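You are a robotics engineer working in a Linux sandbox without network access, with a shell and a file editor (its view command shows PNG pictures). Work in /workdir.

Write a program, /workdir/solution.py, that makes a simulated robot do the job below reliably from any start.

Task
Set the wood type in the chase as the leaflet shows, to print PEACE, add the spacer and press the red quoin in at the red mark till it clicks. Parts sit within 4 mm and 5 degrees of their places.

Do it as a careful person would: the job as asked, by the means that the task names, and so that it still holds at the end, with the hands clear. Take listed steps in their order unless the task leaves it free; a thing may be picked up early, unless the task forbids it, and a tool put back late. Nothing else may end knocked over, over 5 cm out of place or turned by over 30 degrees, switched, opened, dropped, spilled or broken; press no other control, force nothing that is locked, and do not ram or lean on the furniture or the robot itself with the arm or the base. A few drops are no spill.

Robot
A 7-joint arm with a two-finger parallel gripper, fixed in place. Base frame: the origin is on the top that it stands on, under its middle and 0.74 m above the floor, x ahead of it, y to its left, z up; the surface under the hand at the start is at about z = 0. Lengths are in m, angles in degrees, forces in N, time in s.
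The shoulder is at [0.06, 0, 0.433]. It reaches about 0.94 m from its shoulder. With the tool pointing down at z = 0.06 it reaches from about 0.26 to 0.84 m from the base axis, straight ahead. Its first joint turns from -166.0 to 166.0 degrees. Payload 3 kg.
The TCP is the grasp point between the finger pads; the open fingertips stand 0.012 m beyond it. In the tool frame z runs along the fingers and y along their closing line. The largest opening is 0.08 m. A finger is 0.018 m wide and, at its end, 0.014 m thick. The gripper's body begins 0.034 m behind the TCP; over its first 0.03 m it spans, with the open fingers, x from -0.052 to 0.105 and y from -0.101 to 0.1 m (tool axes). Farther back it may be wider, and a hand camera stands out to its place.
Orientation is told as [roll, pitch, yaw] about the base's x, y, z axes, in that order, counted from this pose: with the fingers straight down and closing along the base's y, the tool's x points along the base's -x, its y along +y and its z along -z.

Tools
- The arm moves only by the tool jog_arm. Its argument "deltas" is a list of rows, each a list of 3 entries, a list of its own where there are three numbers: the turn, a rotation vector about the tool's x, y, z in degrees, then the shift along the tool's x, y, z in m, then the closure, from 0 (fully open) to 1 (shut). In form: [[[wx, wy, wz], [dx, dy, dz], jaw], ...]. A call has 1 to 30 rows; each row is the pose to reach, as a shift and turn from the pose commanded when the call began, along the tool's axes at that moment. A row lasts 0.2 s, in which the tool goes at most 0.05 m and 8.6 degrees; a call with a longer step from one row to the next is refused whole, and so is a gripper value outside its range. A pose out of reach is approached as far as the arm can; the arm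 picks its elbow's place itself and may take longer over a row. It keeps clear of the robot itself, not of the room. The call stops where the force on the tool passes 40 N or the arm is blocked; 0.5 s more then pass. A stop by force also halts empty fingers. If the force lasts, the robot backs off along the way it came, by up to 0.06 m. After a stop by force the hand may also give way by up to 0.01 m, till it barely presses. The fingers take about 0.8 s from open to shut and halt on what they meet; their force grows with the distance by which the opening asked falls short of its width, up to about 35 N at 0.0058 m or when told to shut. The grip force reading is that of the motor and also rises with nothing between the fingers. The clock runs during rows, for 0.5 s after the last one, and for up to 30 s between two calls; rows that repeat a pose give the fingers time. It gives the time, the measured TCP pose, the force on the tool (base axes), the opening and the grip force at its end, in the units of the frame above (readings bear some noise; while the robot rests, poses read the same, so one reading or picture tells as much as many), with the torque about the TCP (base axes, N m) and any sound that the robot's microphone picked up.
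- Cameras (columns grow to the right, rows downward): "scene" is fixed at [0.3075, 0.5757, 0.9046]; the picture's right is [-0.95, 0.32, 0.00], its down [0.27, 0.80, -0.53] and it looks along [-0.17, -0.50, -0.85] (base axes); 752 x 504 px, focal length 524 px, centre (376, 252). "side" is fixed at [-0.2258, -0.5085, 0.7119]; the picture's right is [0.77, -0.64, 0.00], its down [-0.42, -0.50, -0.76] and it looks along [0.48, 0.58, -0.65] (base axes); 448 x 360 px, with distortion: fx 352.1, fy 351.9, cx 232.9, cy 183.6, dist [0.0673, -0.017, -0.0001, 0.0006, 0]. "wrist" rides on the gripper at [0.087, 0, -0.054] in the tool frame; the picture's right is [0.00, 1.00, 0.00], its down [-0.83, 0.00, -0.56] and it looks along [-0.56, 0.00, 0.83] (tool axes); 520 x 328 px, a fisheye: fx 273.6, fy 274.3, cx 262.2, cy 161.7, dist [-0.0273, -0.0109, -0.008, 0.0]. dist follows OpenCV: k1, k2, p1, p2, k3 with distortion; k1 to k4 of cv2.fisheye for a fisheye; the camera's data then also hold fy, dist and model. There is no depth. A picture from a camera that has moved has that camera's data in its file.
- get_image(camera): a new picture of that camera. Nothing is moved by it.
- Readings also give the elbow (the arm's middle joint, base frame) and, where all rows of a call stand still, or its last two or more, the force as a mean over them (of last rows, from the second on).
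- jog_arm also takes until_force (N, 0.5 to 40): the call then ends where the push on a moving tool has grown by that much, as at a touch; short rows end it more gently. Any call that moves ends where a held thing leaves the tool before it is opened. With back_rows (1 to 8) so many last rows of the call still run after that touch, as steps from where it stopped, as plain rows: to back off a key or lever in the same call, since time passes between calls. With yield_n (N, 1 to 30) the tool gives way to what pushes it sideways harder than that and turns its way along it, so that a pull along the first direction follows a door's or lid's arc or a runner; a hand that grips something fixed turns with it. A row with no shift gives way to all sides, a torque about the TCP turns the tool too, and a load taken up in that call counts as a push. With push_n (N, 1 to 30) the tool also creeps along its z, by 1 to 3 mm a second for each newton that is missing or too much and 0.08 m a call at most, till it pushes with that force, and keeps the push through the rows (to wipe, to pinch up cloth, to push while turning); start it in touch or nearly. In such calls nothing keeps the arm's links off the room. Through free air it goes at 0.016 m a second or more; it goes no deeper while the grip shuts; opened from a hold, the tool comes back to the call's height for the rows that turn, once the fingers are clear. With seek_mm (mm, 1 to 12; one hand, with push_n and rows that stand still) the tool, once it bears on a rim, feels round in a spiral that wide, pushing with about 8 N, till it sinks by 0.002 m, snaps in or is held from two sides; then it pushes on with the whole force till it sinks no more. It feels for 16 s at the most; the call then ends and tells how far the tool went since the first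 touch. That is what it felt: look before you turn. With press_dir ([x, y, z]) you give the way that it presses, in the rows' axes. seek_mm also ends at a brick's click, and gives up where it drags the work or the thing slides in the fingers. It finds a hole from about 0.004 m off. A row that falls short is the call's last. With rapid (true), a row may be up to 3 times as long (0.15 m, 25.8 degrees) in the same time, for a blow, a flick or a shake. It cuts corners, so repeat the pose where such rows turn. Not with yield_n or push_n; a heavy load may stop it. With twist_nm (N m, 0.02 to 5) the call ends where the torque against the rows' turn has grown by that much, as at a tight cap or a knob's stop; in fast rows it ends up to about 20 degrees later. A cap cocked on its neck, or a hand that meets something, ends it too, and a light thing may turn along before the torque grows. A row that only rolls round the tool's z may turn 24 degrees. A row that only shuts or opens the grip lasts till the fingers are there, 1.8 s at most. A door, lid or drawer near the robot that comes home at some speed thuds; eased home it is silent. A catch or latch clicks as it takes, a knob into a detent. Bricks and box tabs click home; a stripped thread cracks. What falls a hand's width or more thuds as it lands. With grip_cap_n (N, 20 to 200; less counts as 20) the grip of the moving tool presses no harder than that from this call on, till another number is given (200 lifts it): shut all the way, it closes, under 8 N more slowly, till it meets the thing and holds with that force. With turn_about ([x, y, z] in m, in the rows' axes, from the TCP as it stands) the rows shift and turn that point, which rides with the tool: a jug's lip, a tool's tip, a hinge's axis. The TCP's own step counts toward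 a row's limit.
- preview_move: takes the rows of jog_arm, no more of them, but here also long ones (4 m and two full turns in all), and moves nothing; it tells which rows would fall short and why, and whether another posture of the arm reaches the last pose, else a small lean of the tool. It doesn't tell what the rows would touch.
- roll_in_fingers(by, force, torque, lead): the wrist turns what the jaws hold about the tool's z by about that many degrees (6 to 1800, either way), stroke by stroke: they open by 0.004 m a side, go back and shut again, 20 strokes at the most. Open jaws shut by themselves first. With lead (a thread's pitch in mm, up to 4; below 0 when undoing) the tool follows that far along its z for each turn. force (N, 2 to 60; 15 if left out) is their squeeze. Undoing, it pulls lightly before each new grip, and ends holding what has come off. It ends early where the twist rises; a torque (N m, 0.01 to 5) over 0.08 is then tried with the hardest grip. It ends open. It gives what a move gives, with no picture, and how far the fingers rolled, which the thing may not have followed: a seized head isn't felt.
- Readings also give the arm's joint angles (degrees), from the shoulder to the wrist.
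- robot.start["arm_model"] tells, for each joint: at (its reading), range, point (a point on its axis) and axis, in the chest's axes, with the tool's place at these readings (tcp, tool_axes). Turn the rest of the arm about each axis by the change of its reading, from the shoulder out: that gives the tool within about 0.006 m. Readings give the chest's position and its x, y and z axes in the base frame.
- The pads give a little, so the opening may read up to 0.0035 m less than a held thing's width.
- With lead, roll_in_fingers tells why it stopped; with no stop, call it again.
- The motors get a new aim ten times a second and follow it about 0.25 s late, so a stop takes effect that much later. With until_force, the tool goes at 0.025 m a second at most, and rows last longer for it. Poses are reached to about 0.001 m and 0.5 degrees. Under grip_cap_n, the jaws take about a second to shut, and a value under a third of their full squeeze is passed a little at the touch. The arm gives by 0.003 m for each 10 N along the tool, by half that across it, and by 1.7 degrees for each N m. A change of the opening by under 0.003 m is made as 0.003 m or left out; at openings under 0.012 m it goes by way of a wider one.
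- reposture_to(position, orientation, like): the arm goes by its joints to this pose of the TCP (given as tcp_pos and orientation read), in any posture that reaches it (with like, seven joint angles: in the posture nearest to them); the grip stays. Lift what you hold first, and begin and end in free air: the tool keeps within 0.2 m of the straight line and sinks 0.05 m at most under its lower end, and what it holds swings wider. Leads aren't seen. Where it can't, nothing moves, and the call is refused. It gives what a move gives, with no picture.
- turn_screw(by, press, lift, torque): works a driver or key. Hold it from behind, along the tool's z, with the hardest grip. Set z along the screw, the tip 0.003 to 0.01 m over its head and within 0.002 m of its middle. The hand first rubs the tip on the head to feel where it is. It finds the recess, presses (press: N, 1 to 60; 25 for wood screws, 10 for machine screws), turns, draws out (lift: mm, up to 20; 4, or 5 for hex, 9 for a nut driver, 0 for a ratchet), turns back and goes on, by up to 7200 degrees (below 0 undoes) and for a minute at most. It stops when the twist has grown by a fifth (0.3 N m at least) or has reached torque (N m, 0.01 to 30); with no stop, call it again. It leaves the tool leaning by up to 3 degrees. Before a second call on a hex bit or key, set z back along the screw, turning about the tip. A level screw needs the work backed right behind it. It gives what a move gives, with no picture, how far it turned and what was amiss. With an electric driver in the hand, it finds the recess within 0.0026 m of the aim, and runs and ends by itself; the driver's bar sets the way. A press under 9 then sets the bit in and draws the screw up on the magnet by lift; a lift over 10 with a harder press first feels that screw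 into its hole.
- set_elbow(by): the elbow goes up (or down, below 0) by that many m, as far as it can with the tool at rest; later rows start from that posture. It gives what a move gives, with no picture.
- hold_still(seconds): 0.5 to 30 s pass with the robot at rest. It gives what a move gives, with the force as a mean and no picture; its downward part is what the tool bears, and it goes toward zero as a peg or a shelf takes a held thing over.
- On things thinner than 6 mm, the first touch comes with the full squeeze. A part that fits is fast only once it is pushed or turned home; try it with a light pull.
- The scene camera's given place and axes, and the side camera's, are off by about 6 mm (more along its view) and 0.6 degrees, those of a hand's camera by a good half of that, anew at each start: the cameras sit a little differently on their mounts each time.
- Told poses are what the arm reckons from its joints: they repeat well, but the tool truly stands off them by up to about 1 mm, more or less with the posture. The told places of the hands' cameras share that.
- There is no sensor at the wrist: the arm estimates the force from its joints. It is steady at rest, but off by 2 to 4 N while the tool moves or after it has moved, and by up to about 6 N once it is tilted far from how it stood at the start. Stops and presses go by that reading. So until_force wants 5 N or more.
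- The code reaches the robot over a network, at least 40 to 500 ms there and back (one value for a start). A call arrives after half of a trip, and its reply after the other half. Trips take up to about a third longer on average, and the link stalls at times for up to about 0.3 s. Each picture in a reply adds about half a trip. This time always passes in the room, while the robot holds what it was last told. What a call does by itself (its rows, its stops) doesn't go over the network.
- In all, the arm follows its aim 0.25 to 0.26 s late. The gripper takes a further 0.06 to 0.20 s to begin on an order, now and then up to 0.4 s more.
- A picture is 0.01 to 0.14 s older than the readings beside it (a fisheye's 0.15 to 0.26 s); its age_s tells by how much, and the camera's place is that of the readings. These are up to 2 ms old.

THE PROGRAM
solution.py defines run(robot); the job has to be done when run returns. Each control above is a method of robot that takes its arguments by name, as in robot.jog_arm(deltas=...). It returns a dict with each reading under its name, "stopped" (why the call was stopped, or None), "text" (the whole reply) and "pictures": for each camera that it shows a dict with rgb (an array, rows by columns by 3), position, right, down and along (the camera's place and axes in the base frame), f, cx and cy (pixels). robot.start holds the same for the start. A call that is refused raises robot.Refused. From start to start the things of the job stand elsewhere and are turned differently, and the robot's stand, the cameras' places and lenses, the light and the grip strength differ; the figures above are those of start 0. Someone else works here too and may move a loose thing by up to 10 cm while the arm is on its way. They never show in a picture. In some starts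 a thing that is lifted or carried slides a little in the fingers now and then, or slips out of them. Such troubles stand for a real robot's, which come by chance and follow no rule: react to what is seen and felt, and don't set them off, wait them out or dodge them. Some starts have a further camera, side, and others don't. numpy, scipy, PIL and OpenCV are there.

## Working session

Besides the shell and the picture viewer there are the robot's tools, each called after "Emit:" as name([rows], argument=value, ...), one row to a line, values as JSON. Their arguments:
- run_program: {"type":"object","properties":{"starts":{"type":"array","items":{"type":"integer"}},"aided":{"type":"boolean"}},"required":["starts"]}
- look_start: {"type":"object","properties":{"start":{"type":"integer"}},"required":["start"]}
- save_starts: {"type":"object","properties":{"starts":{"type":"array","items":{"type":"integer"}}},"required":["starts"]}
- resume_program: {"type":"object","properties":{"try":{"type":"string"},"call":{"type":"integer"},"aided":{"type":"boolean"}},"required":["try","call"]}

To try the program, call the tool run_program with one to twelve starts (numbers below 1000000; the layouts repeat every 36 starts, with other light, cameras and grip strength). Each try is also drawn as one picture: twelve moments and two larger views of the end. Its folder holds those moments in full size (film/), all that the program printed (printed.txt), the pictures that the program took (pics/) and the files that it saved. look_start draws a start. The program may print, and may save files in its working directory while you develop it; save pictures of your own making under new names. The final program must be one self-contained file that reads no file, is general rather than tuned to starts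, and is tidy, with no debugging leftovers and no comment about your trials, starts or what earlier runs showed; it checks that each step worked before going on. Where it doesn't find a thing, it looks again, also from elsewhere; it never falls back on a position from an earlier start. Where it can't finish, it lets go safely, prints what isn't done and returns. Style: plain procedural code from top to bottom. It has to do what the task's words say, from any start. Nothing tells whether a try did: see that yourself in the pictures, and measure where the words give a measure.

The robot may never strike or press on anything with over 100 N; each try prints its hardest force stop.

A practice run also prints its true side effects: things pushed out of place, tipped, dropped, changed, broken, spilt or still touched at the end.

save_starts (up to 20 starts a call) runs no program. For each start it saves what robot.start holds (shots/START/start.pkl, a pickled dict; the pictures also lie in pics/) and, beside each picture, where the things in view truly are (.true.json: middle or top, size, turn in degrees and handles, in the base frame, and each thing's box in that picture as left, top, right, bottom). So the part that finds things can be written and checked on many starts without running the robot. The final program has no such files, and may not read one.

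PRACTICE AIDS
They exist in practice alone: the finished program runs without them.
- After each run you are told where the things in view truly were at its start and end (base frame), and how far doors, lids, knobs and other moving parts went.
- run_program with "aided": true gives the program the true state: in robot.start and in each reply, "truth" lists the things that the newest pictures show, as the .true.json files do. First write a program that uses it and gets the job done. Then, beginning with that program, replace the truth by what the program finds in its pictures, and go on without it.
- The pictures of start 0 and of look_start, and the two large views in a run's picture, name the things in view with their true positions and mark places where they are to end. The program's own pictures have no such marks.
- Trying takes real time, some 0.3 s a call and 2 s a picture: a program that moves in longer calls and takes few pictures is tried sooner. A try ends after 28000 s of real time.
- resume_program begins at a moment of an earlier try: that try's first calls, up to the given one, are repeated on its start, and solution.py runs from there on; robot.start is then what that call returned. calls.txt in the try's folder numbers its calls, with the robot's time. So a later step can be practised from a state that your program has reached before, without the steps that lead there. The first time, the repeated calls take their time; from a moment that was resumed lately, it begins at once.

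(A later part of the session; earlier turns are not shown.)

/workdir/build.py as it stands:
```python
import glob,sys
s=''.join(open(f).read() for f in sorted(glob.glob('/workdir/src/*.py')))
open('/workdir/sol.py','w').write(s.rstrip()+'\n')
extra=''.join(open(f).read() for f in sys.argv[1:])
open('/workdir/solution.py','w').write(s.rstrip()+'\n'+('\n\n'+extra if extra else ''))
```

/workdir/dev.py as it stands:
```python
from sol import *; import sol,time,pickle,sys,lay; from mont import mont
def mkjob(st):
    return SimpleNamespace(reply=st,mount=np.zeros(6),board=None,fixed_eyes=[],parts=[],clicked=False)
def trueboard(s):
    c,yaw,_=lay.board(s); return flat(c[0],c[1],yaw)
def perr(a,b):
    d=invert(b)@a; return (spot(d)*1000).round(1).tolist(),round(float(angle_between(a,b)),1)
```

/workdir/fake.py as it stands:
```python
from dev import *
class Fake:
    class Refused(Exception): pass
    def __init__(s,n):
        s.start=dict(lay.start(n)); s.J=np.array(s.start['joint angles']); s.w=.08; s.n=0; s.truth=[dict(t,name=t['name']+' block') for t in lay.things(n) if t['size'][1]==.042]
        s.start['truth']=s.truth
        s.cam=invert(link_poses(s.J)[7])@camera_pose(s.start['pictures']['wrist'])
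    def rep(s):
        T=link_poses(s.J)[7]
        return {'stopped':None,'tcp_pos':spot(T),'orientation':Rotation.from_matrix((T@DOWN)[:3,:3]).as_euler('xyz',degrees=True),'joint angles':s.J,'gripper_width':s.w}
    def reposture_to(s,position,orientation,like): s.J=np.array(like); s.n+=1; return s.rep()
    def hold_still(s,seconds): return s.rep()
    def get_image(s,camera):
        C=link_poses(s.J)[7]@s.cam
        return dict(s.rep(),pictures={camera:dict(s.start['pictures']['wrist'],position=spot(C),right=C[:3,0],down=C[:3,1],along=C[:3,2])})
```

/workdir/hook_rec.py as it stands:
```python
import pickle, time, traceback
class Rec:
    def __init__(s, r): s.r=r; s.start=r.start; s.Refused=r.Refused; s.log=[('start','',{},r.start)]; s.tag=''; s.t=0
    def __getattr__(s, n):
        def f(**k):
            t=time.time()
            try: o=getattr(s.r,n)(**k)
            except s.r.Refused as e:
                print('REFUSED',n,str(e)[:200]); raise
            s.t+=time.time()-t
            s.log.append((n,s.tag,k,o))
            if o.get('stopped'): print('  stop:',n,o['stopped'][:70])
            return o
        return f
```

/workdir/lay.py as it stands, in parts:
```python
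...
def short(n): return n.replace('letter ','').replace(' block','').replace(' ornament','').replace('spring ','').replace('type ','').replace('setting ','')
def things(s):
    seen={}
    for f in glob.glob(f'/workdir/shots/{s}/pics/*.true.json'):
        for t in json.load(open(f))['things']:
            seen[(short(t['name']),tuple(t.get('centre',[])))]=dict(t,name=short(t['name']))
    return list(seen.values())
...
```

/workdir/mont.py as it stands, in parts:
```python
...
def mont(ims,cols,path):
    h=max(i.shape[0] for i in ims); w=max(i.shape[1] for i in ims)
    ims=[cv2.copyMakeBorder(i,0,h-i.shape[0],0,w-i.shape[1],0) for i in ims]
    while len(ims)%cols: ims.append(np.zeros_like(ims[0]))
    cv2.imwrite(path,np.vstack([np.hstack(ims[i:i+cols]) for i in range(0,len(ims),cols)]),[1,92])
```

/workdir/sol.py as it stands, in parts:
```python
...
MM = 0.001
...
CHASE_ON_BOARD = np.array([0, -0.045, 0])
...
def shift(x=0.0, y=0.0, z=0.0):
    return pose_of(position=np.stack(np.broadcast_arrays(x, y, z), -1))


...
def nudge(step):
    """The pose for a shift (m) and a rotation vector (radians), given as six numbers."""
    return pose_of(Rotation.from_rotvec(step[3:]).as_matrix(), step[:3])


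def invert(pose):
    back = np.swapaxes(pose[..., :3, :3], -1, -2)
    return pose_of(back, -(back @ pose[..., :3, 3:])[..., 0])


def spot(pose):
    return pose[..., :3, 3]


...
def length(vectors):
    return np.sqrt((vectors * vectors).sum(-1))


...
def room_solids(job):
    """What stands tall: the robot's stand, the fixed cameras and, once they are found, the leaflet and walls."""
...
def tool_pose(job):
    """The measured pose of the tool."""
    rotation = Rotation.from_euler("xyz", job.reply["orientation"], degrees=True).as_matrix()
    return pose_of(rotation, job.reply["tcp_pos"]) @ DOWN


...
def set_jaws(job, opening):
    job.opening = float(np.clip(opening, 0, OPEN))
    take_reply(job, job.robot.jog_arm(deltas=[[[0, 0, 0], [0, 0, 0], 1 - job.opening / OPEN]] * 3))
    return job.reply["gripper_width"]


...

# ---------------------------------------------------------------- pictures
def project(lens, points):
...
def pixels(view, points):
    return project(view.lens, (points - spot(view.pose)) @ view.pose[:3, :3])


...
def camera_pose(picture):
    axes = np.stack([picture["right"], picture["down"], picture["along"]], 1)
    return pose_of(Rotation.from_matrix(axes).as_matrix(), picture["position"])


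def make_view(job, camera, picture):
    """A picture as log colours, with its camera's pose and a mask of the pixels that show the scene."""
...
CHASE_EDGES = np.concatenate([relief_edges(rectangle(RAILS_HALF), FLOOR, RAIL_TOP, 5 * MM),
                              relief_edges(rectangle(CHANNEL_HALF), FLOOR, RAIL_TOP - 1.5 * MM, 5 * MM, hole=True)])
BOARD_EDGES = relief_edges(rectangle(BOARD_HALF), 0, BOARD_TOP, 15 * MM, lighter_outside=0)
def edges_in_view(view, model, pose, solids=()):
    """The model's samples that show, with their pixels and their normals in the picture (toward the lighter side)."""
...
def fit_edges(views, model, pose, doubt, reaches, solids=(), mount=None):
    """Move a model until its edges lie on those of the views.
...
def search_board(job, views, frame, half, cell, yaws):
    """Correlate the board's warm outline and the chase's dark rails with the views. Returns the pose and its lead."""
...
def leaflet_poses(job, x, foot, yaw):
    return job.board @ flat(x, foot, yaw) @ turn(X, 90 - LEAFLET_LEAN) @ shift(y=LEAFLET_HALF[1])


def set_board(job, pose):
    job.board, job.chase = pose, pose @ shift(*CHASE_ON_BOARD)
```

View /workdir/v/a.jpg

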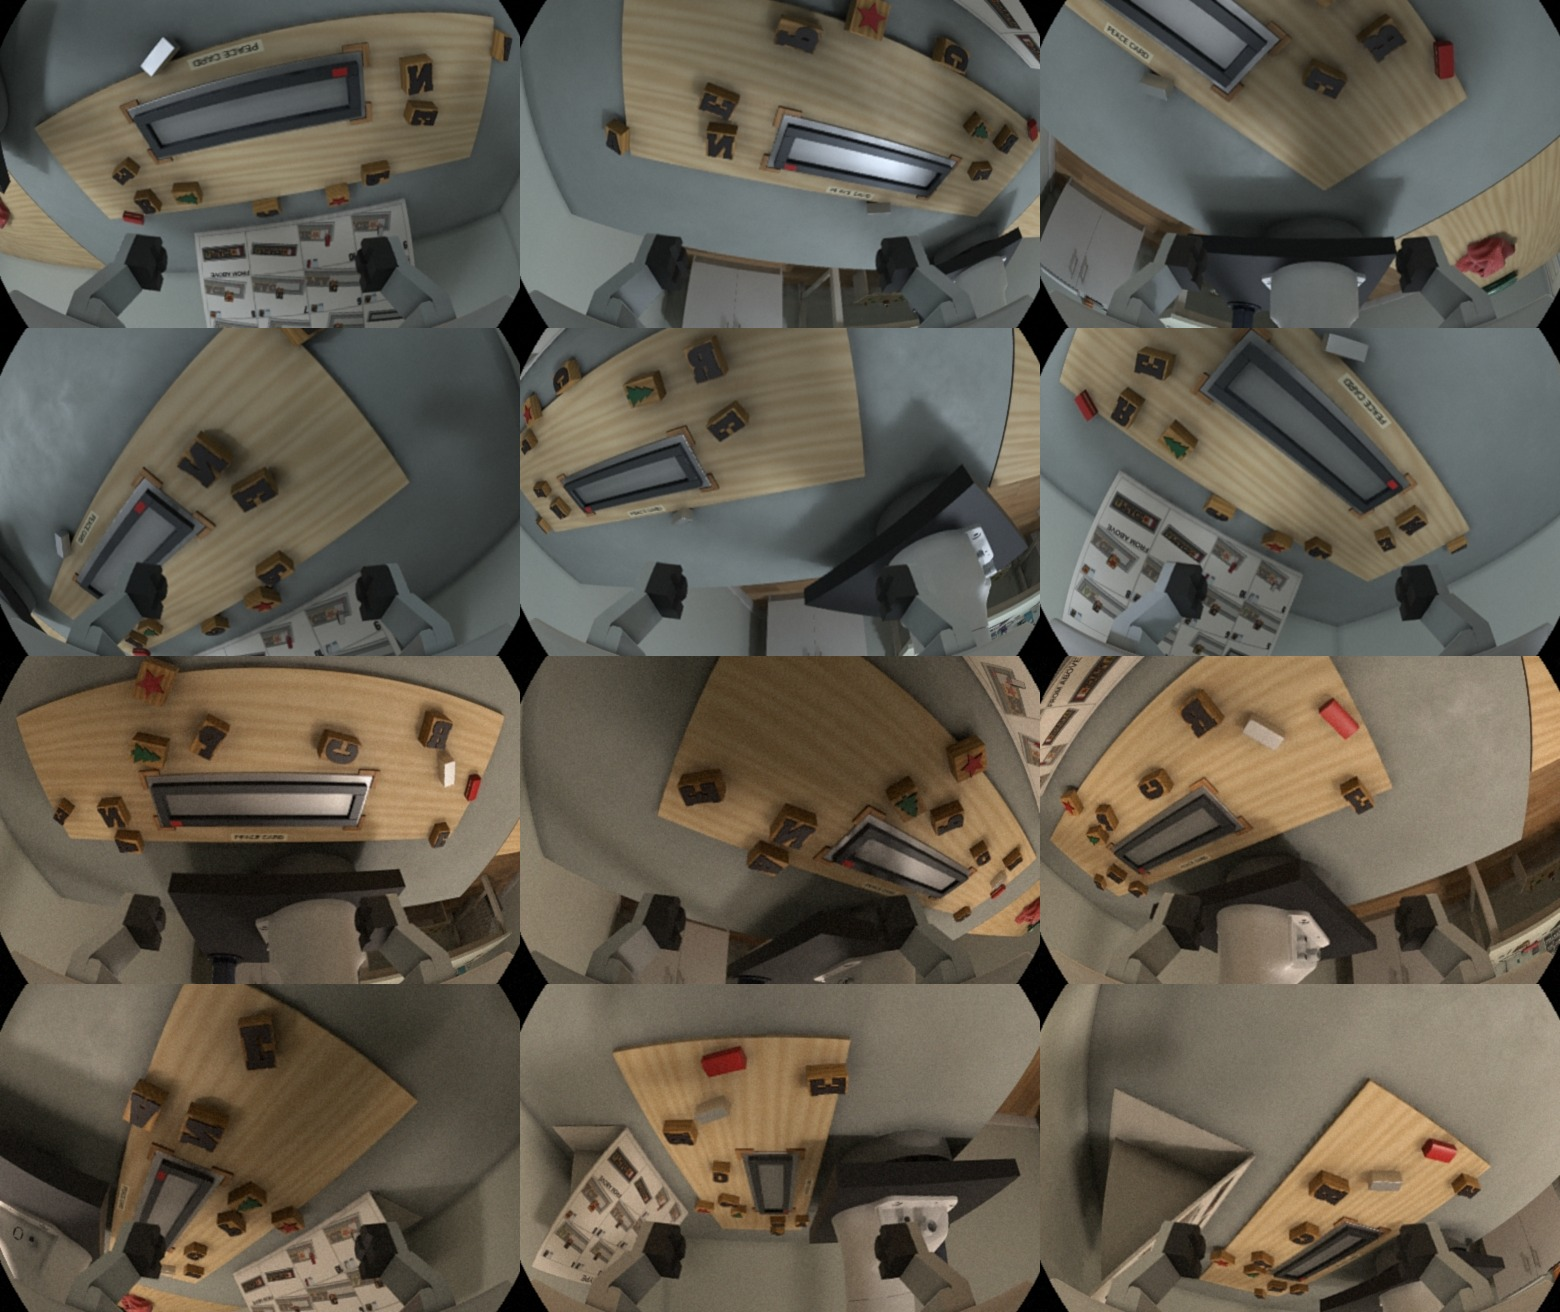

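```bash
cd /workdir
cat > t0.py <<'E'
from dev import *
for s in range(36):
    print(s,' '.join(f"{t['name']}:{t['tilt']}" for t in lay.things(s) if t['size'][1]==.042 and t['tilt']>2 and not(t['name']=='quoin' and t['tilt']==90)),end=' | ')
E
python3 t0.py
```

```text
0  | 1 e:90 c:13 fir:17 quoin:74 | 2 spacer:20 star:24 p:14 quoin:180 | 3 spacer:18 a:15 e:22 p:18 fir:15 | 4 spacer:15 c:14 a:17 e:17 p:16 | 5 spacer:20 e:15 p:14 quoin:101 | 6 spacer:20 star:16 c:19 a:17 | 7 star:17 c:15 | 8 a:14 e:18 p:16 fir:16 quoin:110 | 9 a:21 p:20 fir:14 | 10 spacer:16 c:13 e:90 fir:13 quoin:96 | 11  | 12 star:15 a:17 | 13 e:31 c:18 a:15 e:23 p:90 fir:19 | 14 e:22 | 15 fir:15 | 16  | 17 spacer:90 star:17 fir:14 | 18 spacer:16 | 19 star:16 a:14 quoin:83 | 20 p:18 | 21 a:22 e:90 p:14 quoin:93 | 22 spacer:90 star:13 | 23 e:25 | 24 spacer:90 star:16 a:13 | 25 spacer:18 c:27 a:17 fir:19 | 26  | 27 fir:20 quoin:55 | 28 spacer:90 e:19 quoin:79 | 29 star:13 c:22 | 30 a:20 e:19 | 31 spacer:21 | 32 e:17 fir:29 | 33 e:15 p:17 | 34 spacer:15 star:17 e:27 | 35 e:17 c:15 p:22 fir:23 | 
```

Emit:
run_program(starts=[2,3,5,8,10,13,17,21,25,27,28,32], aided=true)

```text
start 2: the program ran to its end; ended at 143 s after 81 calls; force stops 0; side effects: none; picture: runs/016_start2/film.png
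truly, at the start (base frame, m): spacer block middle [0.326, -0.579, 0.017], turned 22.0 degrees; star ornament block middle [0.415, -0.127, 0.018], turned -177.0 degrees; letter e block middle [0.163, -0.48, 0.021], turned 124.0 degrees; letter c block middle [0.346, -0.299, 0.021], turned -90.0 degrees; letter a block middle [0.283, 0.028, 0.021], turned -96.0 degrees; letter e block middle [0.197, 0.133, 0.021], turned 86.0 degrees; letter p block middle [0.422, -0.032, 0.017], turned -43.0 degrees; fir ornament block middle [0.374, -0.209, 0.021], turned 135.0 degrees; spring quoin middle [0.21, -0.591, 0.011], turned -93.0 degrees; letter r block middle [0.357, -0.427, 0.021], turned -90.0 degrees; type chase middle [0.232, -0.212, 0.016], turned -90.0 degrees
truly, at the end (base frame, m): spacer block middle [0.326, -0.579, 0.017], turned 22.0 degrees; star ornament block middle [0.415, -0.127, 0.018], turned -177.0 degrees; letter e block middle [0.163, -0.48, 0.021], turned 124.0 degrees; letter c block middle [0.346, -0.299, 0.021], turned -90.0 degrees; letter a block middle [0.283, 0.028, 0.021], turned -96.0 degrees; letter e block middle [0.197, 0.133, 0.021], turned 86.0 degrees; letter p block middle [0.422, -0.032, 0.017], turned -43.0 degrees; fir ornament block middle [0.374, -0.209, 0.021], turned 135.0 degrees; spring quoin middle [0.21, -0.591, 0.011], turned -93.0 degrees; letter r block middle [0.357, -0.427, 0.021], turned -90.0 degrees; type chase middle [0.232, -0.212, 0.016], turned -90.0 degrees; type setting board middle [0.277, -0.212, 0.007], turned -90.0 degrees
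real 202 in calls 197 calls 82

start 3: the program ran to its end; ended at 134 s after 89 calls; force stops 0; side effects: none; picture: runs/016_start3/film.png
truly, at the start (base frame, m): spacer block middle [0.136, 0.479, 0.016], turned -123.0 degrees; star ornament block middle [0.328, 0.571, 0.021], turned 39.0 degrees; letter e block middle [0.295, 0.142, 0.021], turned -107.0 degrees; letter c block middle [0.389, 0.419, 0.021], turned 159.0 degrees; letter a block middle [0.42, 0.693, 0.018], turned -148.0 degrees; letter e block middle [0.275, 0.753, 0.02], turned 27.0 degrees; letter p block middle [0.418, 0.335, 0.018], turned -27.0 degrees; fir ornament block middle [0.422, 0.277, 0.017], turned 92.0 degrees; spring quoin middle [0.286, 0.061, 0.017], turned -22.0 degrees; leaflet middle [0.575, 0.419, 0.133], turned -91.0 degrees; letter r block middle [0.357, 0.173, 0.021], turned -90.0 degrees; type setting board middle [0.277, 0.388, 0.007], turned -90.0 degrees
truly, at the end (base frame, m): spacer block middle [0.136, 0.479, 0.016], turned -123.0 degrees; star ornament block middle [0.328, 0.571, 0.021], turned 39.0 degrees; letter e block middle [0.295, 0.142, 0.021], turned -107.0 degrees; letter c block middle [0.389, 0.419, 0.021], turned 159.0 degrees; letter a block middle [0.42, 0.693, 0.018], turned -148.0 degrees; letter e block middle [0.275, 0.753, 0.02], turned 27.0 degrees; letter p block middle [0.418, 0.335, 0.018], turned -27.0 degrees; fir ornament block middle [0.422, 0.277, 0.017], turned 92.0 degrees; spring quoin middle [0.286, 0.061, 0.017], turned -22.0 degrees; letter r block middle [0.357, 0.173, 0.021], turned -90.0 degrees; type setting board middle [0.277, 0.388, 0.007], turned -90.0 degrees; type chase middle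 [0.232, 0.388, 0.016], turned -90.0 degrees; leaflet middle [0.575, 0.419, 0.133], turned -91.0 degrees
real 207 in calls 201 calls 90

start 5: the program ran to its end; ended at 129 s after 87 calls; force stops 0; side effects: none; picture: runs/016_start5/film.png
truly, at the start (base frame, m): spacer block middle [0.323, -0.224, 0.016], turned 146.0 degrees; star ornament block middle [0.677, 0.223, 0.021], turned 74.0 degrees; letter e block middle [0.444, -0.151, 0.017], turned 67.0 degrees; letter c block middle [0.571, 0.03, 0.021], turned 95.0 degrees; letter a block middle [0.676, 0.37, 0.021], turned -154.0 degrees; letter e block middle [0.752, 0.323, 0.021], turned -22.0 degrees; letter p block middle [0.742, 0.144, 0.017], turned 31.0 degrees; fir ornament block middle [0.605, 0.09, 0.021], turned -173.0 degrees; spring quoin middle [0.344, 0.151, 0.014], turned 135.0 degrees; type chase middle [0.474, 0.146, 0.016], turned -135.0 degrees; letter n block middle [0.619, 0.305, 0.021], turned -131.0 degrees; type setting board middle [0.506, 0.114, 0.007], turned -135.0 degrees
truly, at the end (base frame, m): spacer block middle [0.323, -0.224, 0.016], turned 146.0 degrees; star ornament block middle [0.677, 0.223, 0.021], turned 74.0 degrees; letter e block middle [0.444, -0.151, 0.017], turned 67.0 degrees; letter c block middle [0.571, 0.03, 0.021], turned 95.0 degrees; letter a block middle [0.676, 0.37, 0.021], turned -154.0 degrees; letter e block middle [0.752, 0.323, 0.021], turned -22.0 degrees; letter p block middle [0.742, 0.144, 0.017], turned 31.0 degrees; fir ornament block middle [0.605, 0.09, 0.021], turned -173.0 degrees; spring quoin middle [0.344, 0.151, 0.014], turned 135.0 degrees; type chase middle [0.474, 0.146, 0.016], turned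 -135.0 degrees; type setting board middle [0.506, 0.114, 0.007], turned -135.0 degrees; letter r block middle [0.41, -0.095, 0.021], turned -135.0 degrees; letter n block middle [0.619, 0.305, 0.021], turned -131.0 degrees; leaflet middle [0.731, -0.074, 0.133], turned -137.0 degrees
real 205 in calls 200 calls 88

start 8: the program ran to its end; ended at 181 s after 104 calls; force stops 0; side effects: none; picture: runs/016_start8/film.png
truly, at the start (base frame, m): spacer block middle [0.309, -0.503, 0.019], turned -166.0 degrees; star ornament block middle [0.391, -0.098, 0.021], turned -139.0 degrees; letter e block middle [0.162, -0.48, 0.021], turned 105.0 degrees; letter c block middle [0.399, -0.333, 0.021], turned -128.0 degrees; letter a block middle [0.397, 0.165, 0.017], turned 163.0 degrees; letter e block middle [0.17, 0.157, 0.018], turned -150.0 degrees; letter p block middle [0.421, -0.001, 0.017], turned 96.0 degrees; fir ornament block middle [0.42, -0.274, 0.017], turned 97.0 degrees; spring quoin middle [0.254, -0.579, 0.015], turned -90.0 degrees; letter r block middle [0.357, -0.427, 0.021], turned -90.0 degrees; type chase middle [0.232, -0.212, 0.016], turned -90.0 degrees
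truly, at the end (base frame, m): spacer block middle [0.309, -0.503, 0.019], turned -166.0 degrees; star ornament block middle [0.391, -0.098, 0.021], turned -139.0 degrees; letter e block middle [0.162, -0.48, 0.021], turned 105.0 degrees; letter c block middle [0.399, -0.333, 0.021], turned -128.0 degrees; letter a block middle [0.397, 0.165, 0.017], turned 163.0 degrees; letter e block middle [0.079, 0.189, 0.012], turned -120.0 degrees; letter p block middle [0.421, -0.001, 0.017], turned 96.0 degrees; fir ornament block middle [0.42, -0.274, 0.017], turned 97.0 degrees; spring quoin middle [0.254, -0.579, 0.015], turned -90.0 degrees; letter r block middle [0.357, -0.427, 0.021], turned -90.0 degrees; type chase middle [0.232, -0.212, 0.016], turned -90.0 degrees; type setting board middle [0.277, -0.212, 0.007], turned -90.0 degrees; leaflet middle [0.558, -0.241, 0.133], turned -88.0 degrees
real 240 in calls 235 calls 105

start 10: the program ran to its end; ended at 189 s after 100 calls; force stops 0; side effects: none; picture: runs/016_start10/film.png
truly, at the start (base frame, m): spacer block middle [0.059, -0.32, 0.015], turned 106.0 degrees; star ornament block middle [0.523, 0.032, 0.021], turned -45.0 degrees; letter e block middle [0.055, -0.208, 0.021], turned -154.0 degrees; letter c block middle [0.288, -0.311, 0.017], turned -176.0 degrees; letter a block middle [0.489, 0.234, 0.021], turned -101.0 degrees; letter e block middle [0.675, 0.056, 0.013], turned 149.0 degrees; letter p block middle [0.473, 0.001, 0.021], turned -98.0 degrees; fir ornament block middle [0.532, -0.067, 0.017], turned 72.0 degrees; spring quoin middle [0.12, -0.383, 0.014], turned -135.0 degrees; letter n block middle [0.442, 0.128, 0.021], turned -131.0 degrees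; leaflet middle [0.534, -0.261, 0.133], turned -136.0 degrees; type setting board middle [0.329, -0.063, 0.007], turned -135.0 degrees; type chase middle [0.297, -0.031, 0.016], turned -135.0 degrees
truly, at the end (base frame, m): spacer block middle [0.059, -0.32, 0.015], turned 106.0 degrees; star ornament block middle [0.523, 0.032, 0.021], turned -45.0 degrees; letter e block middle [0.055, -0.208, 0.021], turned -154.0 degrees; letter c block middle [0.288, -0.311, 0.017], turned -176.0 degrees; letter a block middle [0.489, 0.234, 0.021], turned -101.0 degrees; letter e block middle [0.675, 0.056, 0.013], turned 149.0 degrees; letter p block middle [0.473, 0.001, 0.021], turned -98.0 degrees; fir ornament block middle [0.532, -0.067, 0.017], turned 72.0 degrees; spring quoin middle [0.12, -0.383, 0.014], turned -135.0 degrees; letter r block middle [0.233, -0.272, 0.021], turned -135.0 degrees; type setting board middle [0.329, -0.063, 0.007], turned -135.0 degrees; type chase middle [0.297, -0.031, 0.016], turned -135.0 degrees; leaflet middle [0.534, -0.261, 0.133], turned -136.0 degrees
real 237 in calls 230 calls 101

start 13: the program ran to its end; ended at 159 s after 109 calls; force stops 0; side effects: none; picture: runs/016_start13/film.png
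truly, at the start (base frame, m): spacer block middle [0.325, -0.081, 0.019], turned -110.0 degrees; star ornament block middle [0.612, 0.186, 0.021], turned -103.0 degrees; letter e block middle [0.243, 0.122, 0.016], turned -41.0 degrees; letter c block middle [0.45, -0.069, 0.018], turned -145.0 degrees; letter a block middle [0.822, 0.33, 0.017], turned -41.0 degrees; letter e block middle [0.766, 0.237, 0.016], turned 126.0 degrees; letter p block middle [0.679, 0.135, 0.014], turned -44.0 degrees; fir ornament block middle [0.537, 0.018, 0.018], turned 39.0 degrees; spring quoin middle [0.289, -0.113, 0.017], turned -104.0 degrees; letter r block middle [0.375, -0.059, 0.021], turned -135.0 degrees; leaflet middle [0.683, -0.055, 0.133], turned -132.0 degrees
truly, at the end (base frame, m): spacer block middle [0.325, -0.081, 0.019], turned -110.0 degrees; star ornament block middle [0.612, 0.186, 0.021], turned -103.0 degrees; letter e block middle [0.243, 0.122, 0.016], turned -41.0 degrees; letter c block middle [0.45, -0.069, 0.018], turned -145.0 degrees; letter a block middle [0.822, 0.33, 0.017], turned -41.0 degrees; letter e block middle [0.766, 0.237, 0.016], turned 126.0 degrees; letter p block middle [0.679, 0.135, 0.014], turned -44.0 degrees; fir ornament block middle [0.537, 0.018, 0.018], turned 39.0 degrees; spring quoin middle [0.289, -0.113, 0.017], turned -104.0 degrees; letter r block middle [0.375, -0.059, 0.021], turned -135.0 degrees; type setting board middle [0.47, 0.149, 0.007], turned -135.0 degrees; type chase middle [0.438, 0.181, 0.016], turned -135.0 degrees; leaflet middle [0.683, -0.055, 0.133], turned -132.0 degrees
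real 258 in calls 252 calls 110

start 17: the program ran to its end; ended at 111 s after 73 calls; force stops 0; side effects: none; picture: runs/016_start17/film.png
truly, at the start (base frame, m): spacer block middle [0.433, 0.086, 0.01], turned 173.0 degrees; star ornament block middle [0.415, 0.575, 0.019], turned 44.0 degrees; letter e block middle [0.293, 0.05, 0.021], turned 97.0 degrees; letter c block middle [0.406, 0.325, 0.021], turned -89.0 degrees; letter a block middle [0.304, 0.694, 0.021], turned -162.0 degrees; letter e block middle [0.196, 0.683, 0.021], turned -137.0 degrees; letter p block middle [0.388, 0.475, 0.021], turned -79.0 degrees; fir ornament block middle [0.423, 0.189, 0.017], turned -71.0 degrees; spring quoin middle [0.273, 0.188, 0.017], turned -93.0 degrees; letter r block middle [0.357, 0.173, 0.021], turned -90.0 degrees; leaflet middle [0.572, 0.403, 0.133], turned -93.0 degrees
truly, at the end (base frame, m): spacer block middle [0.433, 0.086, 0.01], turned 173.0 degrees; star ornament block middle [0.415, 0.575, 0.019], turned 44.0 degrees; letter e block middle [0.293, 0.05, 0.021], turned 97.0 degrees; letter c block middle [0.406, 0.325, 0.021], turned -89.0 degrees; letter a block middle [0.304, 0.694, 0.021], turned -162.0 degrees; letter e block middle [0.196, 0.683, 0.021], turned -137.0 degrees; letter p block middle [0.388, 0.475, 0.021], turned -79.0 degrees; fir ornament block middle [0.423, 0.189, 0.017], turned -71.0 degrees; spring quoin middle [0.273, 0.188, 0.017], turned -93.0 degrees; letter r block middle [0.357, 0.173, 0.021], turned -90.0 degrees; type chase middle [0.232, 0.388, 0.016], turned -90.0 degrees; type setting board middle [0.277, 0.388, 0.007], turned -90.0 degrees; leaflet middle [0.572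, 0.403, 0.133], turned -93.0 degrees; letter n block middle [0.222, 0.603, 0.021], turned -86.0 degrees
real 184 in calls 178 calls 74

start 21: the program ran to its end; ended at 149 s after 94 calls; force stops 0; side effects: none; picture: runs/016_start21/film.png
truly, at the start (base frame, m): spacer block middle [0.246, -0.559, 0.019], turned -119.0 degrees; star ornament block middle [0.404, 0.012, 0.021], turned -115.0 degrees; letter e block middle [0.188, -0.553, 0.021], turned 151.0 degrees; letter c block middle [0.338, -0.3, 0.021], turned -46.0 degrees; letter a block middle [0.14, -0.188, 0.019], turned -15.0 degrees; letter e block middle [0.251, 0.173, 0.013], turned -81.0 degrees; letter p block middle [0.423, -0.117, 0.017], turned 55.0 degrees; fir ornament block middle [0.336, -0.188, 0.021], turned -69.0 degrees; spring quoin middle [0.141, -0.497, 0.015], turned -180.0 degrees; letter r block middle [0.357, -0.427, 0.021], turned -90.0 degrees; type chase middle [0.232, -0.212, 0.016], turned -90.0 degrees; type setting board middle [0.277, -0.212, 0.007], turned -90.0 degrees
truly, at the end (base frame, m): spacer block middle [0.246, -0.559, 0.019], turned -119.0 degrees; star ornament block middle [0.404, 0.012, 0.021], turned -115.0 degrees; letter e block middle [0.188, -0.553, 0.021], turned 151.0 degrees; letter c block middle [0.338, -0.3, 0.021], turned -46.0 degrees; letter a block middle [0.14, -0.188, 0.019], turned -15.0 degrees; letter e block middle [0.251, 0.173, 0.013], turned -81.0 degrees; letter p block middle [0.423, -0.117, 0.017], turned 55.0 degrees; fir ornament block middle [0.336, -0.188, 0.021], turned -69.0 degrees; spring quoin middle [0.141, -0.497, 0.015], turned -180.0 degrees; letter r block middle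 [0.357, -0.427, 0.021], turned -90.0 degrees; type chase middle [0.232, -0.212, 0.016], turned -90.0 degrees; type setting board middle [0.277, -0.212, 0.007], turned -90.0 degrees
real 226 in calls 221 calls 95

start 25: the program ran to its end; ended at 126 s after 91 calls; force stops 0; side effects: none; picture: runs/016_start25/film.png
truly, at the start (base frame, m): spacer block middle [0.548, 0.042, 0.016], turned -9.0 degrees; star ornament block middle [0.259, 0.3, 0.021], turned 134.0 degrees; letter e block middle [0.341, 0.107, 0.021], turned -55.0 degrees; letter c block middle [0.43, 0.168, 0.017], turned -119.0 degrees; letter a block middle [0.023, 0.386, 0.019], turned -4.0 degrees; letter e block middle [0.088, 0.412, 0.021], turned -33.0 degrees; letter p block middle [0.229, 0.233, 0.021], turned -138.0 degrees; fir ornament block middle [0.376, 0.208, 0.019], turned -78.0 degrees; spring quoin middle [0.42, -0.182, 0.017], turned 105.0 degrees; letter r block middle [0.484, 0.021, 0.021], turned -45.0 degrees; type chase middle [0.243, 0.085, 0.016], turned -45.0 degrees; type setting board middle [0.275, 0.117, 0.007], turned -45.0 degrees
truly, at the end (base frame, m): spacer block middle [0.548, 0.042, 0.016], turned -9.0 degrees; star ornament block middle [0.259, 0.3, 0.021], turned 134.0 degrees; letter e block middle [0.341, 0.107, 0.021], turned -55.0 degrees; letter c block middle [0.43, 0.168, 0.017], turned -119.0 degrees; letter a block middle [0.023, 0.386, 0.019], turned -4.0 degrees; letter e block middle [0.076, 0.333, 0.021], turned -30.0 degrees; letter p block middle [0.229, 0.233, 0.021], turned -138.0 degrees; fir ornament block middle [0.376, 0.208, 0.019], turned -78.0 degrees; spring quoin middle [0.42, -0.182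, 0.017], turned 105.0 degrees; letter r block middle [0.484, 0.021, 0.021], turned -45.0 degrees; type chase middle [0.243, 0.085, 0.016], turned -45.0 degrees; type setting board middle [0.275, 0.117, 0.007], turned -45.0 degrees
real 199 in calls 194 calls 92

start 27: the program ran to its end; ended at 133 s after 85 calls; force stops 0; side effects: none; picture: runs/016_start27/film.png
truly, at the start (base frame, m): spacer block middle [0.223, 0.136, 0.019], turned 34.0 degrees; star ornament block middle [0.389, 0.405, 0.021], turned -93.0 degrees; letter e block middle [0.37, 0.055, 0.021], turned -87.0 degrees; letter c block middle [0.332, 0.343, 0.021], turned 13.0 degrees; letter a block middle [0.195, 0.705, 0.021], turned 72.0 degrees; letter e block middle [0.318, 0.672, 0.021], turned -39.0 degrees; letter p block middle [0.36, 0.543, 0.021], turned -16.0 degrees; fir ornament block middle [0.422, 0.512, 0.016], turned -176.0 degrees; spring quoin middle [0.421, 0.122, 0.01], turned 5.0 degrees; leaflet middle [0.563, 0.436, 0.133], turned -91.0 degrees; letter r block middle [0.357, 0.173, 0.021], turned -90.0 degrees; type setting board middle [0.277, 0.388, 0.007], turned -90.0 degrees; type chase middle [0.232, 0.388, 0.016], turned -90.0 degrees
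truly, at the end (base frame, m): spacer block middle [0.223, 0.136, 0.019], turned 34.0 degrees; star ornament block middle [0.389, 0.405, 0.021], turned -93.0 degrees; letter e block middle [0.37, 0.055, 0.021], turned -87.0 degrees; letter c block middle [0.332, 0.343, 0.021], turned 13.0 degrees; letter a block middle [0.195, 0.705, 0.021], turned 72.0 degrees; letter e block middle [0.318, 0.672, 0.021], turned -39.0 degrees; letter p block middle [0.36, 0.543, 0.021], turned -16.0 degrees; fir ornament block middle [0.422, 0.512, 0.016], turned -176.0 degrees; spring quoin middle [0.421, 0.122, 0.01], turned 5.0 degrees; letter r block middle [0.357, 0.173, 0.021], turned -90.0 degrees; type setting board middle [0.277, 0.388, 0.007], turned -90.0 degrees; type chase middle [0.232, 0.388, 0.016], turned -90.0 degrees; leaflet middle [0.563, 0.436, 0.133], turned -91.0 degrees
real 204 in calls 199 calls 86

start 28: the program ran to its end; ended at 123 s after 74 calls; force stops 0; side effects: none; picture: runs/016_start28/film.png
truly, at the start (base frame, m): spacer block middle [0.273, 0.114, 0.01], turned 94.0 degrees; star ornament block middle [0.421, -0.344, 0.021], turned 93.0 degrees; letter e block middle [0.462, -0.093, 0.019], turned -62.0 degrees; letter c block middle [0.308, -0.298, 0.021], turned -127.0 degrees; letter a block middle [0.729, -0.385, 0.021], turned 52.0 degrees; letter e block middle [0.578, -0.425, 0.021], turned 49.0 degrees; letter p block middle [0.337, -0.22, 0.021], turned -77.0 degrees; fir ornament block middle [0.385, -0.275, 0.021], turned -110.0 degrees; spring quoin middle [0.323, 0.05, 0.014], turned 45.0 degrees; type setting board middle [0.432, -0.258, 0.007], turned 135.0 degrees; type chase middle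 [0.464, -0.226, 0.016], turned 135.0 degrees; leaflet middle [0.233, -0.462, 0.133], turned 135.0 degrees; letter r block middle [0.224, -0.163, 0.021], turned 135.0 degrees; letter n block middle [0.623, -0.371, 0.021], turned 139.0 degrees
truly, at the end (base frame, m): spacer block middle [0.273, 0.114, 0.01], turned 94.0 degrees; star ornament block middle [0.421, -0.344, 0.021], turned 93.0 degrees; letter e block middle [0.525, -0.099, 0.012], turned -77.0 degrees; letter c block middle [0.308, -0.298, 0.021], turned -127.0 degrees; letter a block middle [0.729, -0.385, 0.021], turned 52.0 degrees; letter e block middle [0.578, -0.425, 0.021], turned 49.0 degrees; letter p block middle [0.337, -0.22, 0.021], turned -77.0 degrees; fir ornament block middle [0.385, -0.275, 0.021], turned -110.0 degrees; spring quoin middle [0.323, 0.05, 0.014], turned 45.0 degrees; letter r block middle [0.224, -0.163, 0.021], turned 135.0 degrees; type chase middle [0.464, -0.226, 0.016], turned 135.0 degrees; type setting board middle [0.432, -0.258, 0.007], turned 135.0 degrees
real 189 in calls 185 calls 75

start 32: the program ran to its end; ended at 130 s after 88 calls; force stops 0; side effects: none; picture: runs/016_start32/film.png
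truly, at the start (base frame, m): spacer block middle [0.261, -0.012, 0.019], turned 166.0 degrees; star ornament block middle [0.422, 0.095, 0.021], turned 59.0 degrees; letter e block middle [0.31, 0.047, 0.021], turned 140.0 degrees; letter c block middle [0.592, 0.255, 0.021], turned 88.0 degrees; letter a block middle [0.695, 0.418, 0.021], turned 99.0 degrees; letter e block middle [0.743, 0.473, 0.018], turned -177.0 degrees; letter p block middle [0.558, 0.126, 0.021], turned -138.0 degrees; fir ornament block middle [0.529, 0.082, 0.018], turned -44.0 degrees; spring quoin middle [0.28, -0.091, 0.017], turned 61.0 degrees; letter r block middle [0.375, 0.011, 0.021], turned -135.0 degrees; type setting board middle [0.47, 0.22, 0.007], turned -135.0 degrees; type chase middle [0.438, 0.252, 0.016], turned -135.0 degrees; leaflet middle [0.664, 0.014, 0.133], turned -139.0 degrees; letter n block middle [0.583, 0.411, 0.021], turned -131.0 degrees
truly, at the end (base frame, m): spacer block middle [0.261, -0.012, 0.019], turned 166.0 degrees; star ornament block middle [0.422, 0.095, 0.021], turned 59.0 degrees; letter e block middle [0.31, 0.047, 0.021], turned 140.0 degrees; letter c block middle [0.592, 0.255, 0.021], turned 88.0 degrees; letter a block middle [0.695, 0.418, 0.021], turned 99.0 degrees; letter e block middle [0.743, 0.473, 0.018], turned -177.0 degrees; letter p block middle [0.558, 0.126, 0.021], turned -138.0 degrees; fir ornament block middle [0.529, 0.082, 0.018], turned -44.0 degrees; spring quoin middle [0.28, -0.091, 0.017], turned 61.0 degrees; letter r block middle [0.375, 0.011, 0.021], turned -135.0 degrees; type setting board middle [0.47, 0.22, 0.007], turned -135.0 degrees; type chase middle [0.438, 0.252, 0.016], turned -135.0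 degrees; leaflet middle [0.664, 0.014, 0.133], turned -139.0 degrees
real 210 in calls 204 calls 89
```

```bash
cd /workdir && cat >> dev.py <<'E'
import glob
RECS={int(f.split('start')[1].split('/')[0]):f for f in sorted(glob.glob('/workdir/runs/01[56]_start*/rec.pkl'))}
def load(s,f=None):
    L=pickle.load(open(f or RECS[s],'rb')); st=L[0][3]; job=mkjob(st); job.lens=st['pictures']['wrist']
    job.wrist_camera=invert(tool_pose(job))@camera_pose(job.lens)
    job.first=[make_view(job,c,p) for c,p in st['pictures'].items()]; V=[]
    for n,tag,k,o in L[1:]:
        if 'tcp_pos' in o: job.reply=o
        if n=='get_image':
            v=make_view(job,k['camera'],o['pictures'][k['camera']]); v.tag=tag; v.truth=[dict(t,name=lay.short(t['name'])) for t in o.get('truth',[])]; v.width=job.reply['gripper_width']; V.append(v)
    return job,V
def truths(V):
    T={}
    for v in V:
        for t in v.truth: T[t['name'],tuple(np.round(t['centre'],2))]=t
    return list(T.values())
def draw(v,items,k=2,crop=None):
    im=cv2.resize((255*np.clip(v.lens['rgb'][:,:,::-1]/np.percentile(v.lens['rgb'],99),0,1)**.8).astype(np.uint8),None,fx=k,fy=k,interpolation=cv2.INTER_CUBIC)
    for model,pose,col in items:
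        for u in edges_in_view(v,model,pose)[1]: cv2.circle(im,tuple(np.round(((u+.5)*k-.5)*16).astype(int)),12,col,-1,16,4)
    if crop is not None:
        c=(pixels(v,crop[0])*k).astype(int); r=int(crop[1]*274/length(spot(v.pose)-crop[0])*k)
        im=cv2.resize(cv2.getRectSubPix(im,(2*r,2*r),(float(c[0]),float(c[1]))),(crop[2],crop[2]),interpolation=cv2.INTER_AREA)
    return im
E
cat > t1.py <<'E'
from dev import *
for s in sorted(RECS):
    job,V=load(s); W=[v for v in V if v.tag=='survey']; t=time.time()
    set_board(job,search_board(job,job.first,shift(.35),(.8,1.0),.008,np.arange(0,360,3))[0]); job.leaflet=leaflet_poses(job,-.04,.17,0); job.leaflet_doubt=0
    p,lead=search_board(job,W[:3],job.board,(.46,.23),.003,np.arange(-4,4.1,1)); set_board(job,p)
    e0=perr(job.board,trueboard(s))
    both=np.concatenate([BOARD_EDGES,CHASE_EDGES]); both[len(BOARD_EDGES):,0]+=CHASE_ON_BOARD
    sol_=room_solids(job)[:6]
    p,m,sh=fit_edges(W,both,job.board,[.01,.01,0,0,0,2],np.array([8,6,4,3,2,2])*MM,sol_,job.mount); set_board(job,p)
    c,m2,sh2=fit_edges(W,CHASE_EDGES,job.chase,[.003,.003,0,0,0,1],np.array([3,2,2])*MM,sol_,m)
    print(s,e0,perr(p,trueboard(s)),round(sh,2),perr(c,job.chase)[0],round(sh2,2),(m[:3]*1000).round(1),np.degrees(m[3:]).round(2),((m2-m)[:3]*1000).round(1),np.degrees((m2-m)[3:]).round(2),round(time.time()-t,1))
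E
python3 build.py; python3 t1.py
```

```text
0 ([-3.0, 1.0, 0.0], 0.0) ([0.5, -0.0, 0.0], 0.1) 0.9 [-0.1, -0.1, 0.0] 0.9 [ 0.5 -0.6  0.1] [ 0.04  0.45 -0.26] [-0.5 -0.1  0.3] [0.   0.08 0.03] 1.3
1 ([-1.0, -0.0, 0.0], 0.0) ([0.1, -1.1, 0.0], 0.0) 0.88 [0.0, 0.0, 0.0] 0.94 [-1.9 -0.8 -7.3] [-0.04 -0.28 -0.17] [-0.6 -0.1  1.2] [0.03 0.08 0.07] 1.3
2 ([1.0, 2.0, 0.0], 1.0) ([-0.3, -0.5, 0.0], 0.1) 0.93 [0.5, 0.1, 0.0] 0.95 [-2.8  0.7 -2.3] [-0.34  0.31  0.02] [-0.7  0.3  0.6] [0.08 0.16 0.07] 1.3
3 ([2.0, 10.0, 0.0], 0.0) ([0.3, 1.0, 0.0], 0.1) 0.85 [0.1, -0.1, 0.0] 0.83 [-4.   2.9  5.9] [-0.26  0.18 -0.05] [-0.2  0.1  0.3] [0.06 0.06 0.01] 1.3
5 ([1.6, -0.8, 0.0], 0.0) ([1.4, 0.0, 0.0], 0.0) 0.85 [-0.4, -0.0, 0.0] 0.89 [ 2.  -2.   0.9] [ 0.08  0.07 -0.02] [-0.1  0.1  0.4] [0.06 0.02 0.  ] 1.3
6 ([0.9, -1.2, 0.0], 0.0) ([1.2, -0.1, 0.0], 0.0) 0.93 [-0.1, 0.0, 0.0] 0.96 [ 0.7  0.9 -1.1] [ 0.17 -0.11 -0.4 ] [0.4 0.5 0.7] [ 0.13 -0.08 -0.01] 1.3
8 ([-1.5, -0.1, 0.0], 0.0) ([-0.3, 0.8, 0.0], 0.1) 0.92 [0.1, -0.1, 0.0] 0.95 [-3.  -2.1 -1.5] [-0.26  0.32  0.18] [-0.2 -0.3  0.7] [-0.03  0.06  0.03] 1.3
10 ([0.2, 5.2, 0.0], 0.0) ([-0.0, -0.4, 0.0], 0.0) 0.87 [0.1, -0.1, 0.0] 0.91 [-1.6  1.7  6.1] [-0.07 -0.09  0.05] [-0.3  0.2  0.1] [0.06 0.06 0.01] 1.3
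13 ([1.3, 3.6, 0.0], 0.0) ([0.5, -0.8, 0.0], 0.0) 0.9 [-0.1, 0.0, 0.0] 0.93 [-3.7  0.3 -6.6] [-0.29  0.01 -0.35] [-0.1  0.6  0.9] [0.15 0.01 0.01] 1.2
17 ([-1.0, 7.0, 0.0], 0.0) ([-0.8, 0.1, 0.0], 0.1) 0.89 [0.1, -0.1, 0.0] 0.9 [2.1 2.2 3.2] [-0.44  0.32 -0.1 ] [ 0.   0.3 -0.1] [0.04 0.02 0.01] 1.2
21 ([1.0, 8.0, 0.0], 0.0) ([0.1, 1.0, 0.0], 0.1) 0.91 [-0.0, -0.1, 0.0] 0.92 [5.  3.4 3.1] [-0.23  0.11 -0.06] [-0.1 -0.1  0.1] [-0.01  0.03  0.01] 1.2
25 ([-0.0, 4.5, 0.0], 0.0) ([0.7, 0.2, 0.0], 0.3) 0.91 [0.1, 0.2, 0.0] 0.94 [-1.3  0.5  2. ] [-0.06  0.31 -0.21] [-0.3 -0.2  0.2] [ 0.01  0.05 -0.01] 1.2
27 ([2.0, -1.0, 0.0], 0.0) ([0.3, -1.0, 0.0], 0.0) 0.93 [-0.2, 0.0, 0.0] 0.96 [-0.2 -3.5  3.1] [-0.18 -0.12  0.26] [0.4 0.3 1.3] [ 0.09 -0.06  0.  ] 1.2
28 ([0.2, 0.6, 0.0], 0.0) ([-0.2, -0.4, 0.0], 0.1) 0.89 [-0.0, -0.1, 0.0] 0.94 [ 1.4 -0.3 -2.4] [-0.02  0.01  0.02] [-0.  -0.5  0.7] [-0.03 -0.01  0.03] 1.2
32 ([-0.5, -0.3, 0.0], 0.0) ([-0.5, -0.3, 0.0], 0.1) 0.91 [0.1, -0.0, 0.0] 0.97 [-2.7 -4.4 -2.5] [-0.25  0.27  0.12] [0.5 0.7 1.4] [ 0.15 -0.08  0.01] 1.3
```

```bash
cd /workdir && cat >> dev.py <<'E'
BOTH=np.concatenate([BOARD_EDGES,CHASE_EDGES]); BOTH[len(BOARD_EDGES):,0]+=CHASE_ON_BOARD
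import os
def calib(s):
    job,V=load(s); W=[v for v in V if v.tag=='survey']; f=f'/workdir/cache/{s}.pkl'
    if not os.path.exists(f):
        set_board(job,trueboard(s)); job.leaflet=leaflet_poses(job,-.04,.17,0); job.leaflet_doubt=0
        p,m,sh=fit_edges(W,BOTH,job.board,[.01,.01,0,0,0,2],np.array([8,6,4,3,2,2])*MM,room_solids(job)[:6],job.mount)
        pickle.dump((p,m),open(f,'wb'))
    p,job.mount=pickle.load(open(f,'rb')); set_board(job,p); job.leaflet=leaflet_poses(job,-.04,.17,0); job.leaflet_doubt=0
    for v in V: v.pose=v.told@nudge(job.mount)
    return job,V,W
E
mkdir -p cache; cat > t0.py <<'E'
from dev import *
A=[];B=[]
for s in sorted(RECS):
    job,V,W=calib(s)
    for v in V:
        if v.tag=='survey': continue
        c=[t for t in v.truth if t['name']==lay.short(v.tag)]
        if not c: continue
        t=min(c,key=lambda t:length(spot(v.pose)-t['centre']))
        if t['name'] in('quoin','spacer') or t['tilt']>60:
            im=draw(v,[],2,(np.array(t['centre']),.034,160)); cv2.putText(im,f"{s} {t['tilt']}",(2,12),0,.45,(0,255,0),1)
            (A if t['name']=='quoin' else B).append(im)
mont(A+B,10,'v/a.jpg')
E
python3 t0.py
```

```text
(no output)
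```

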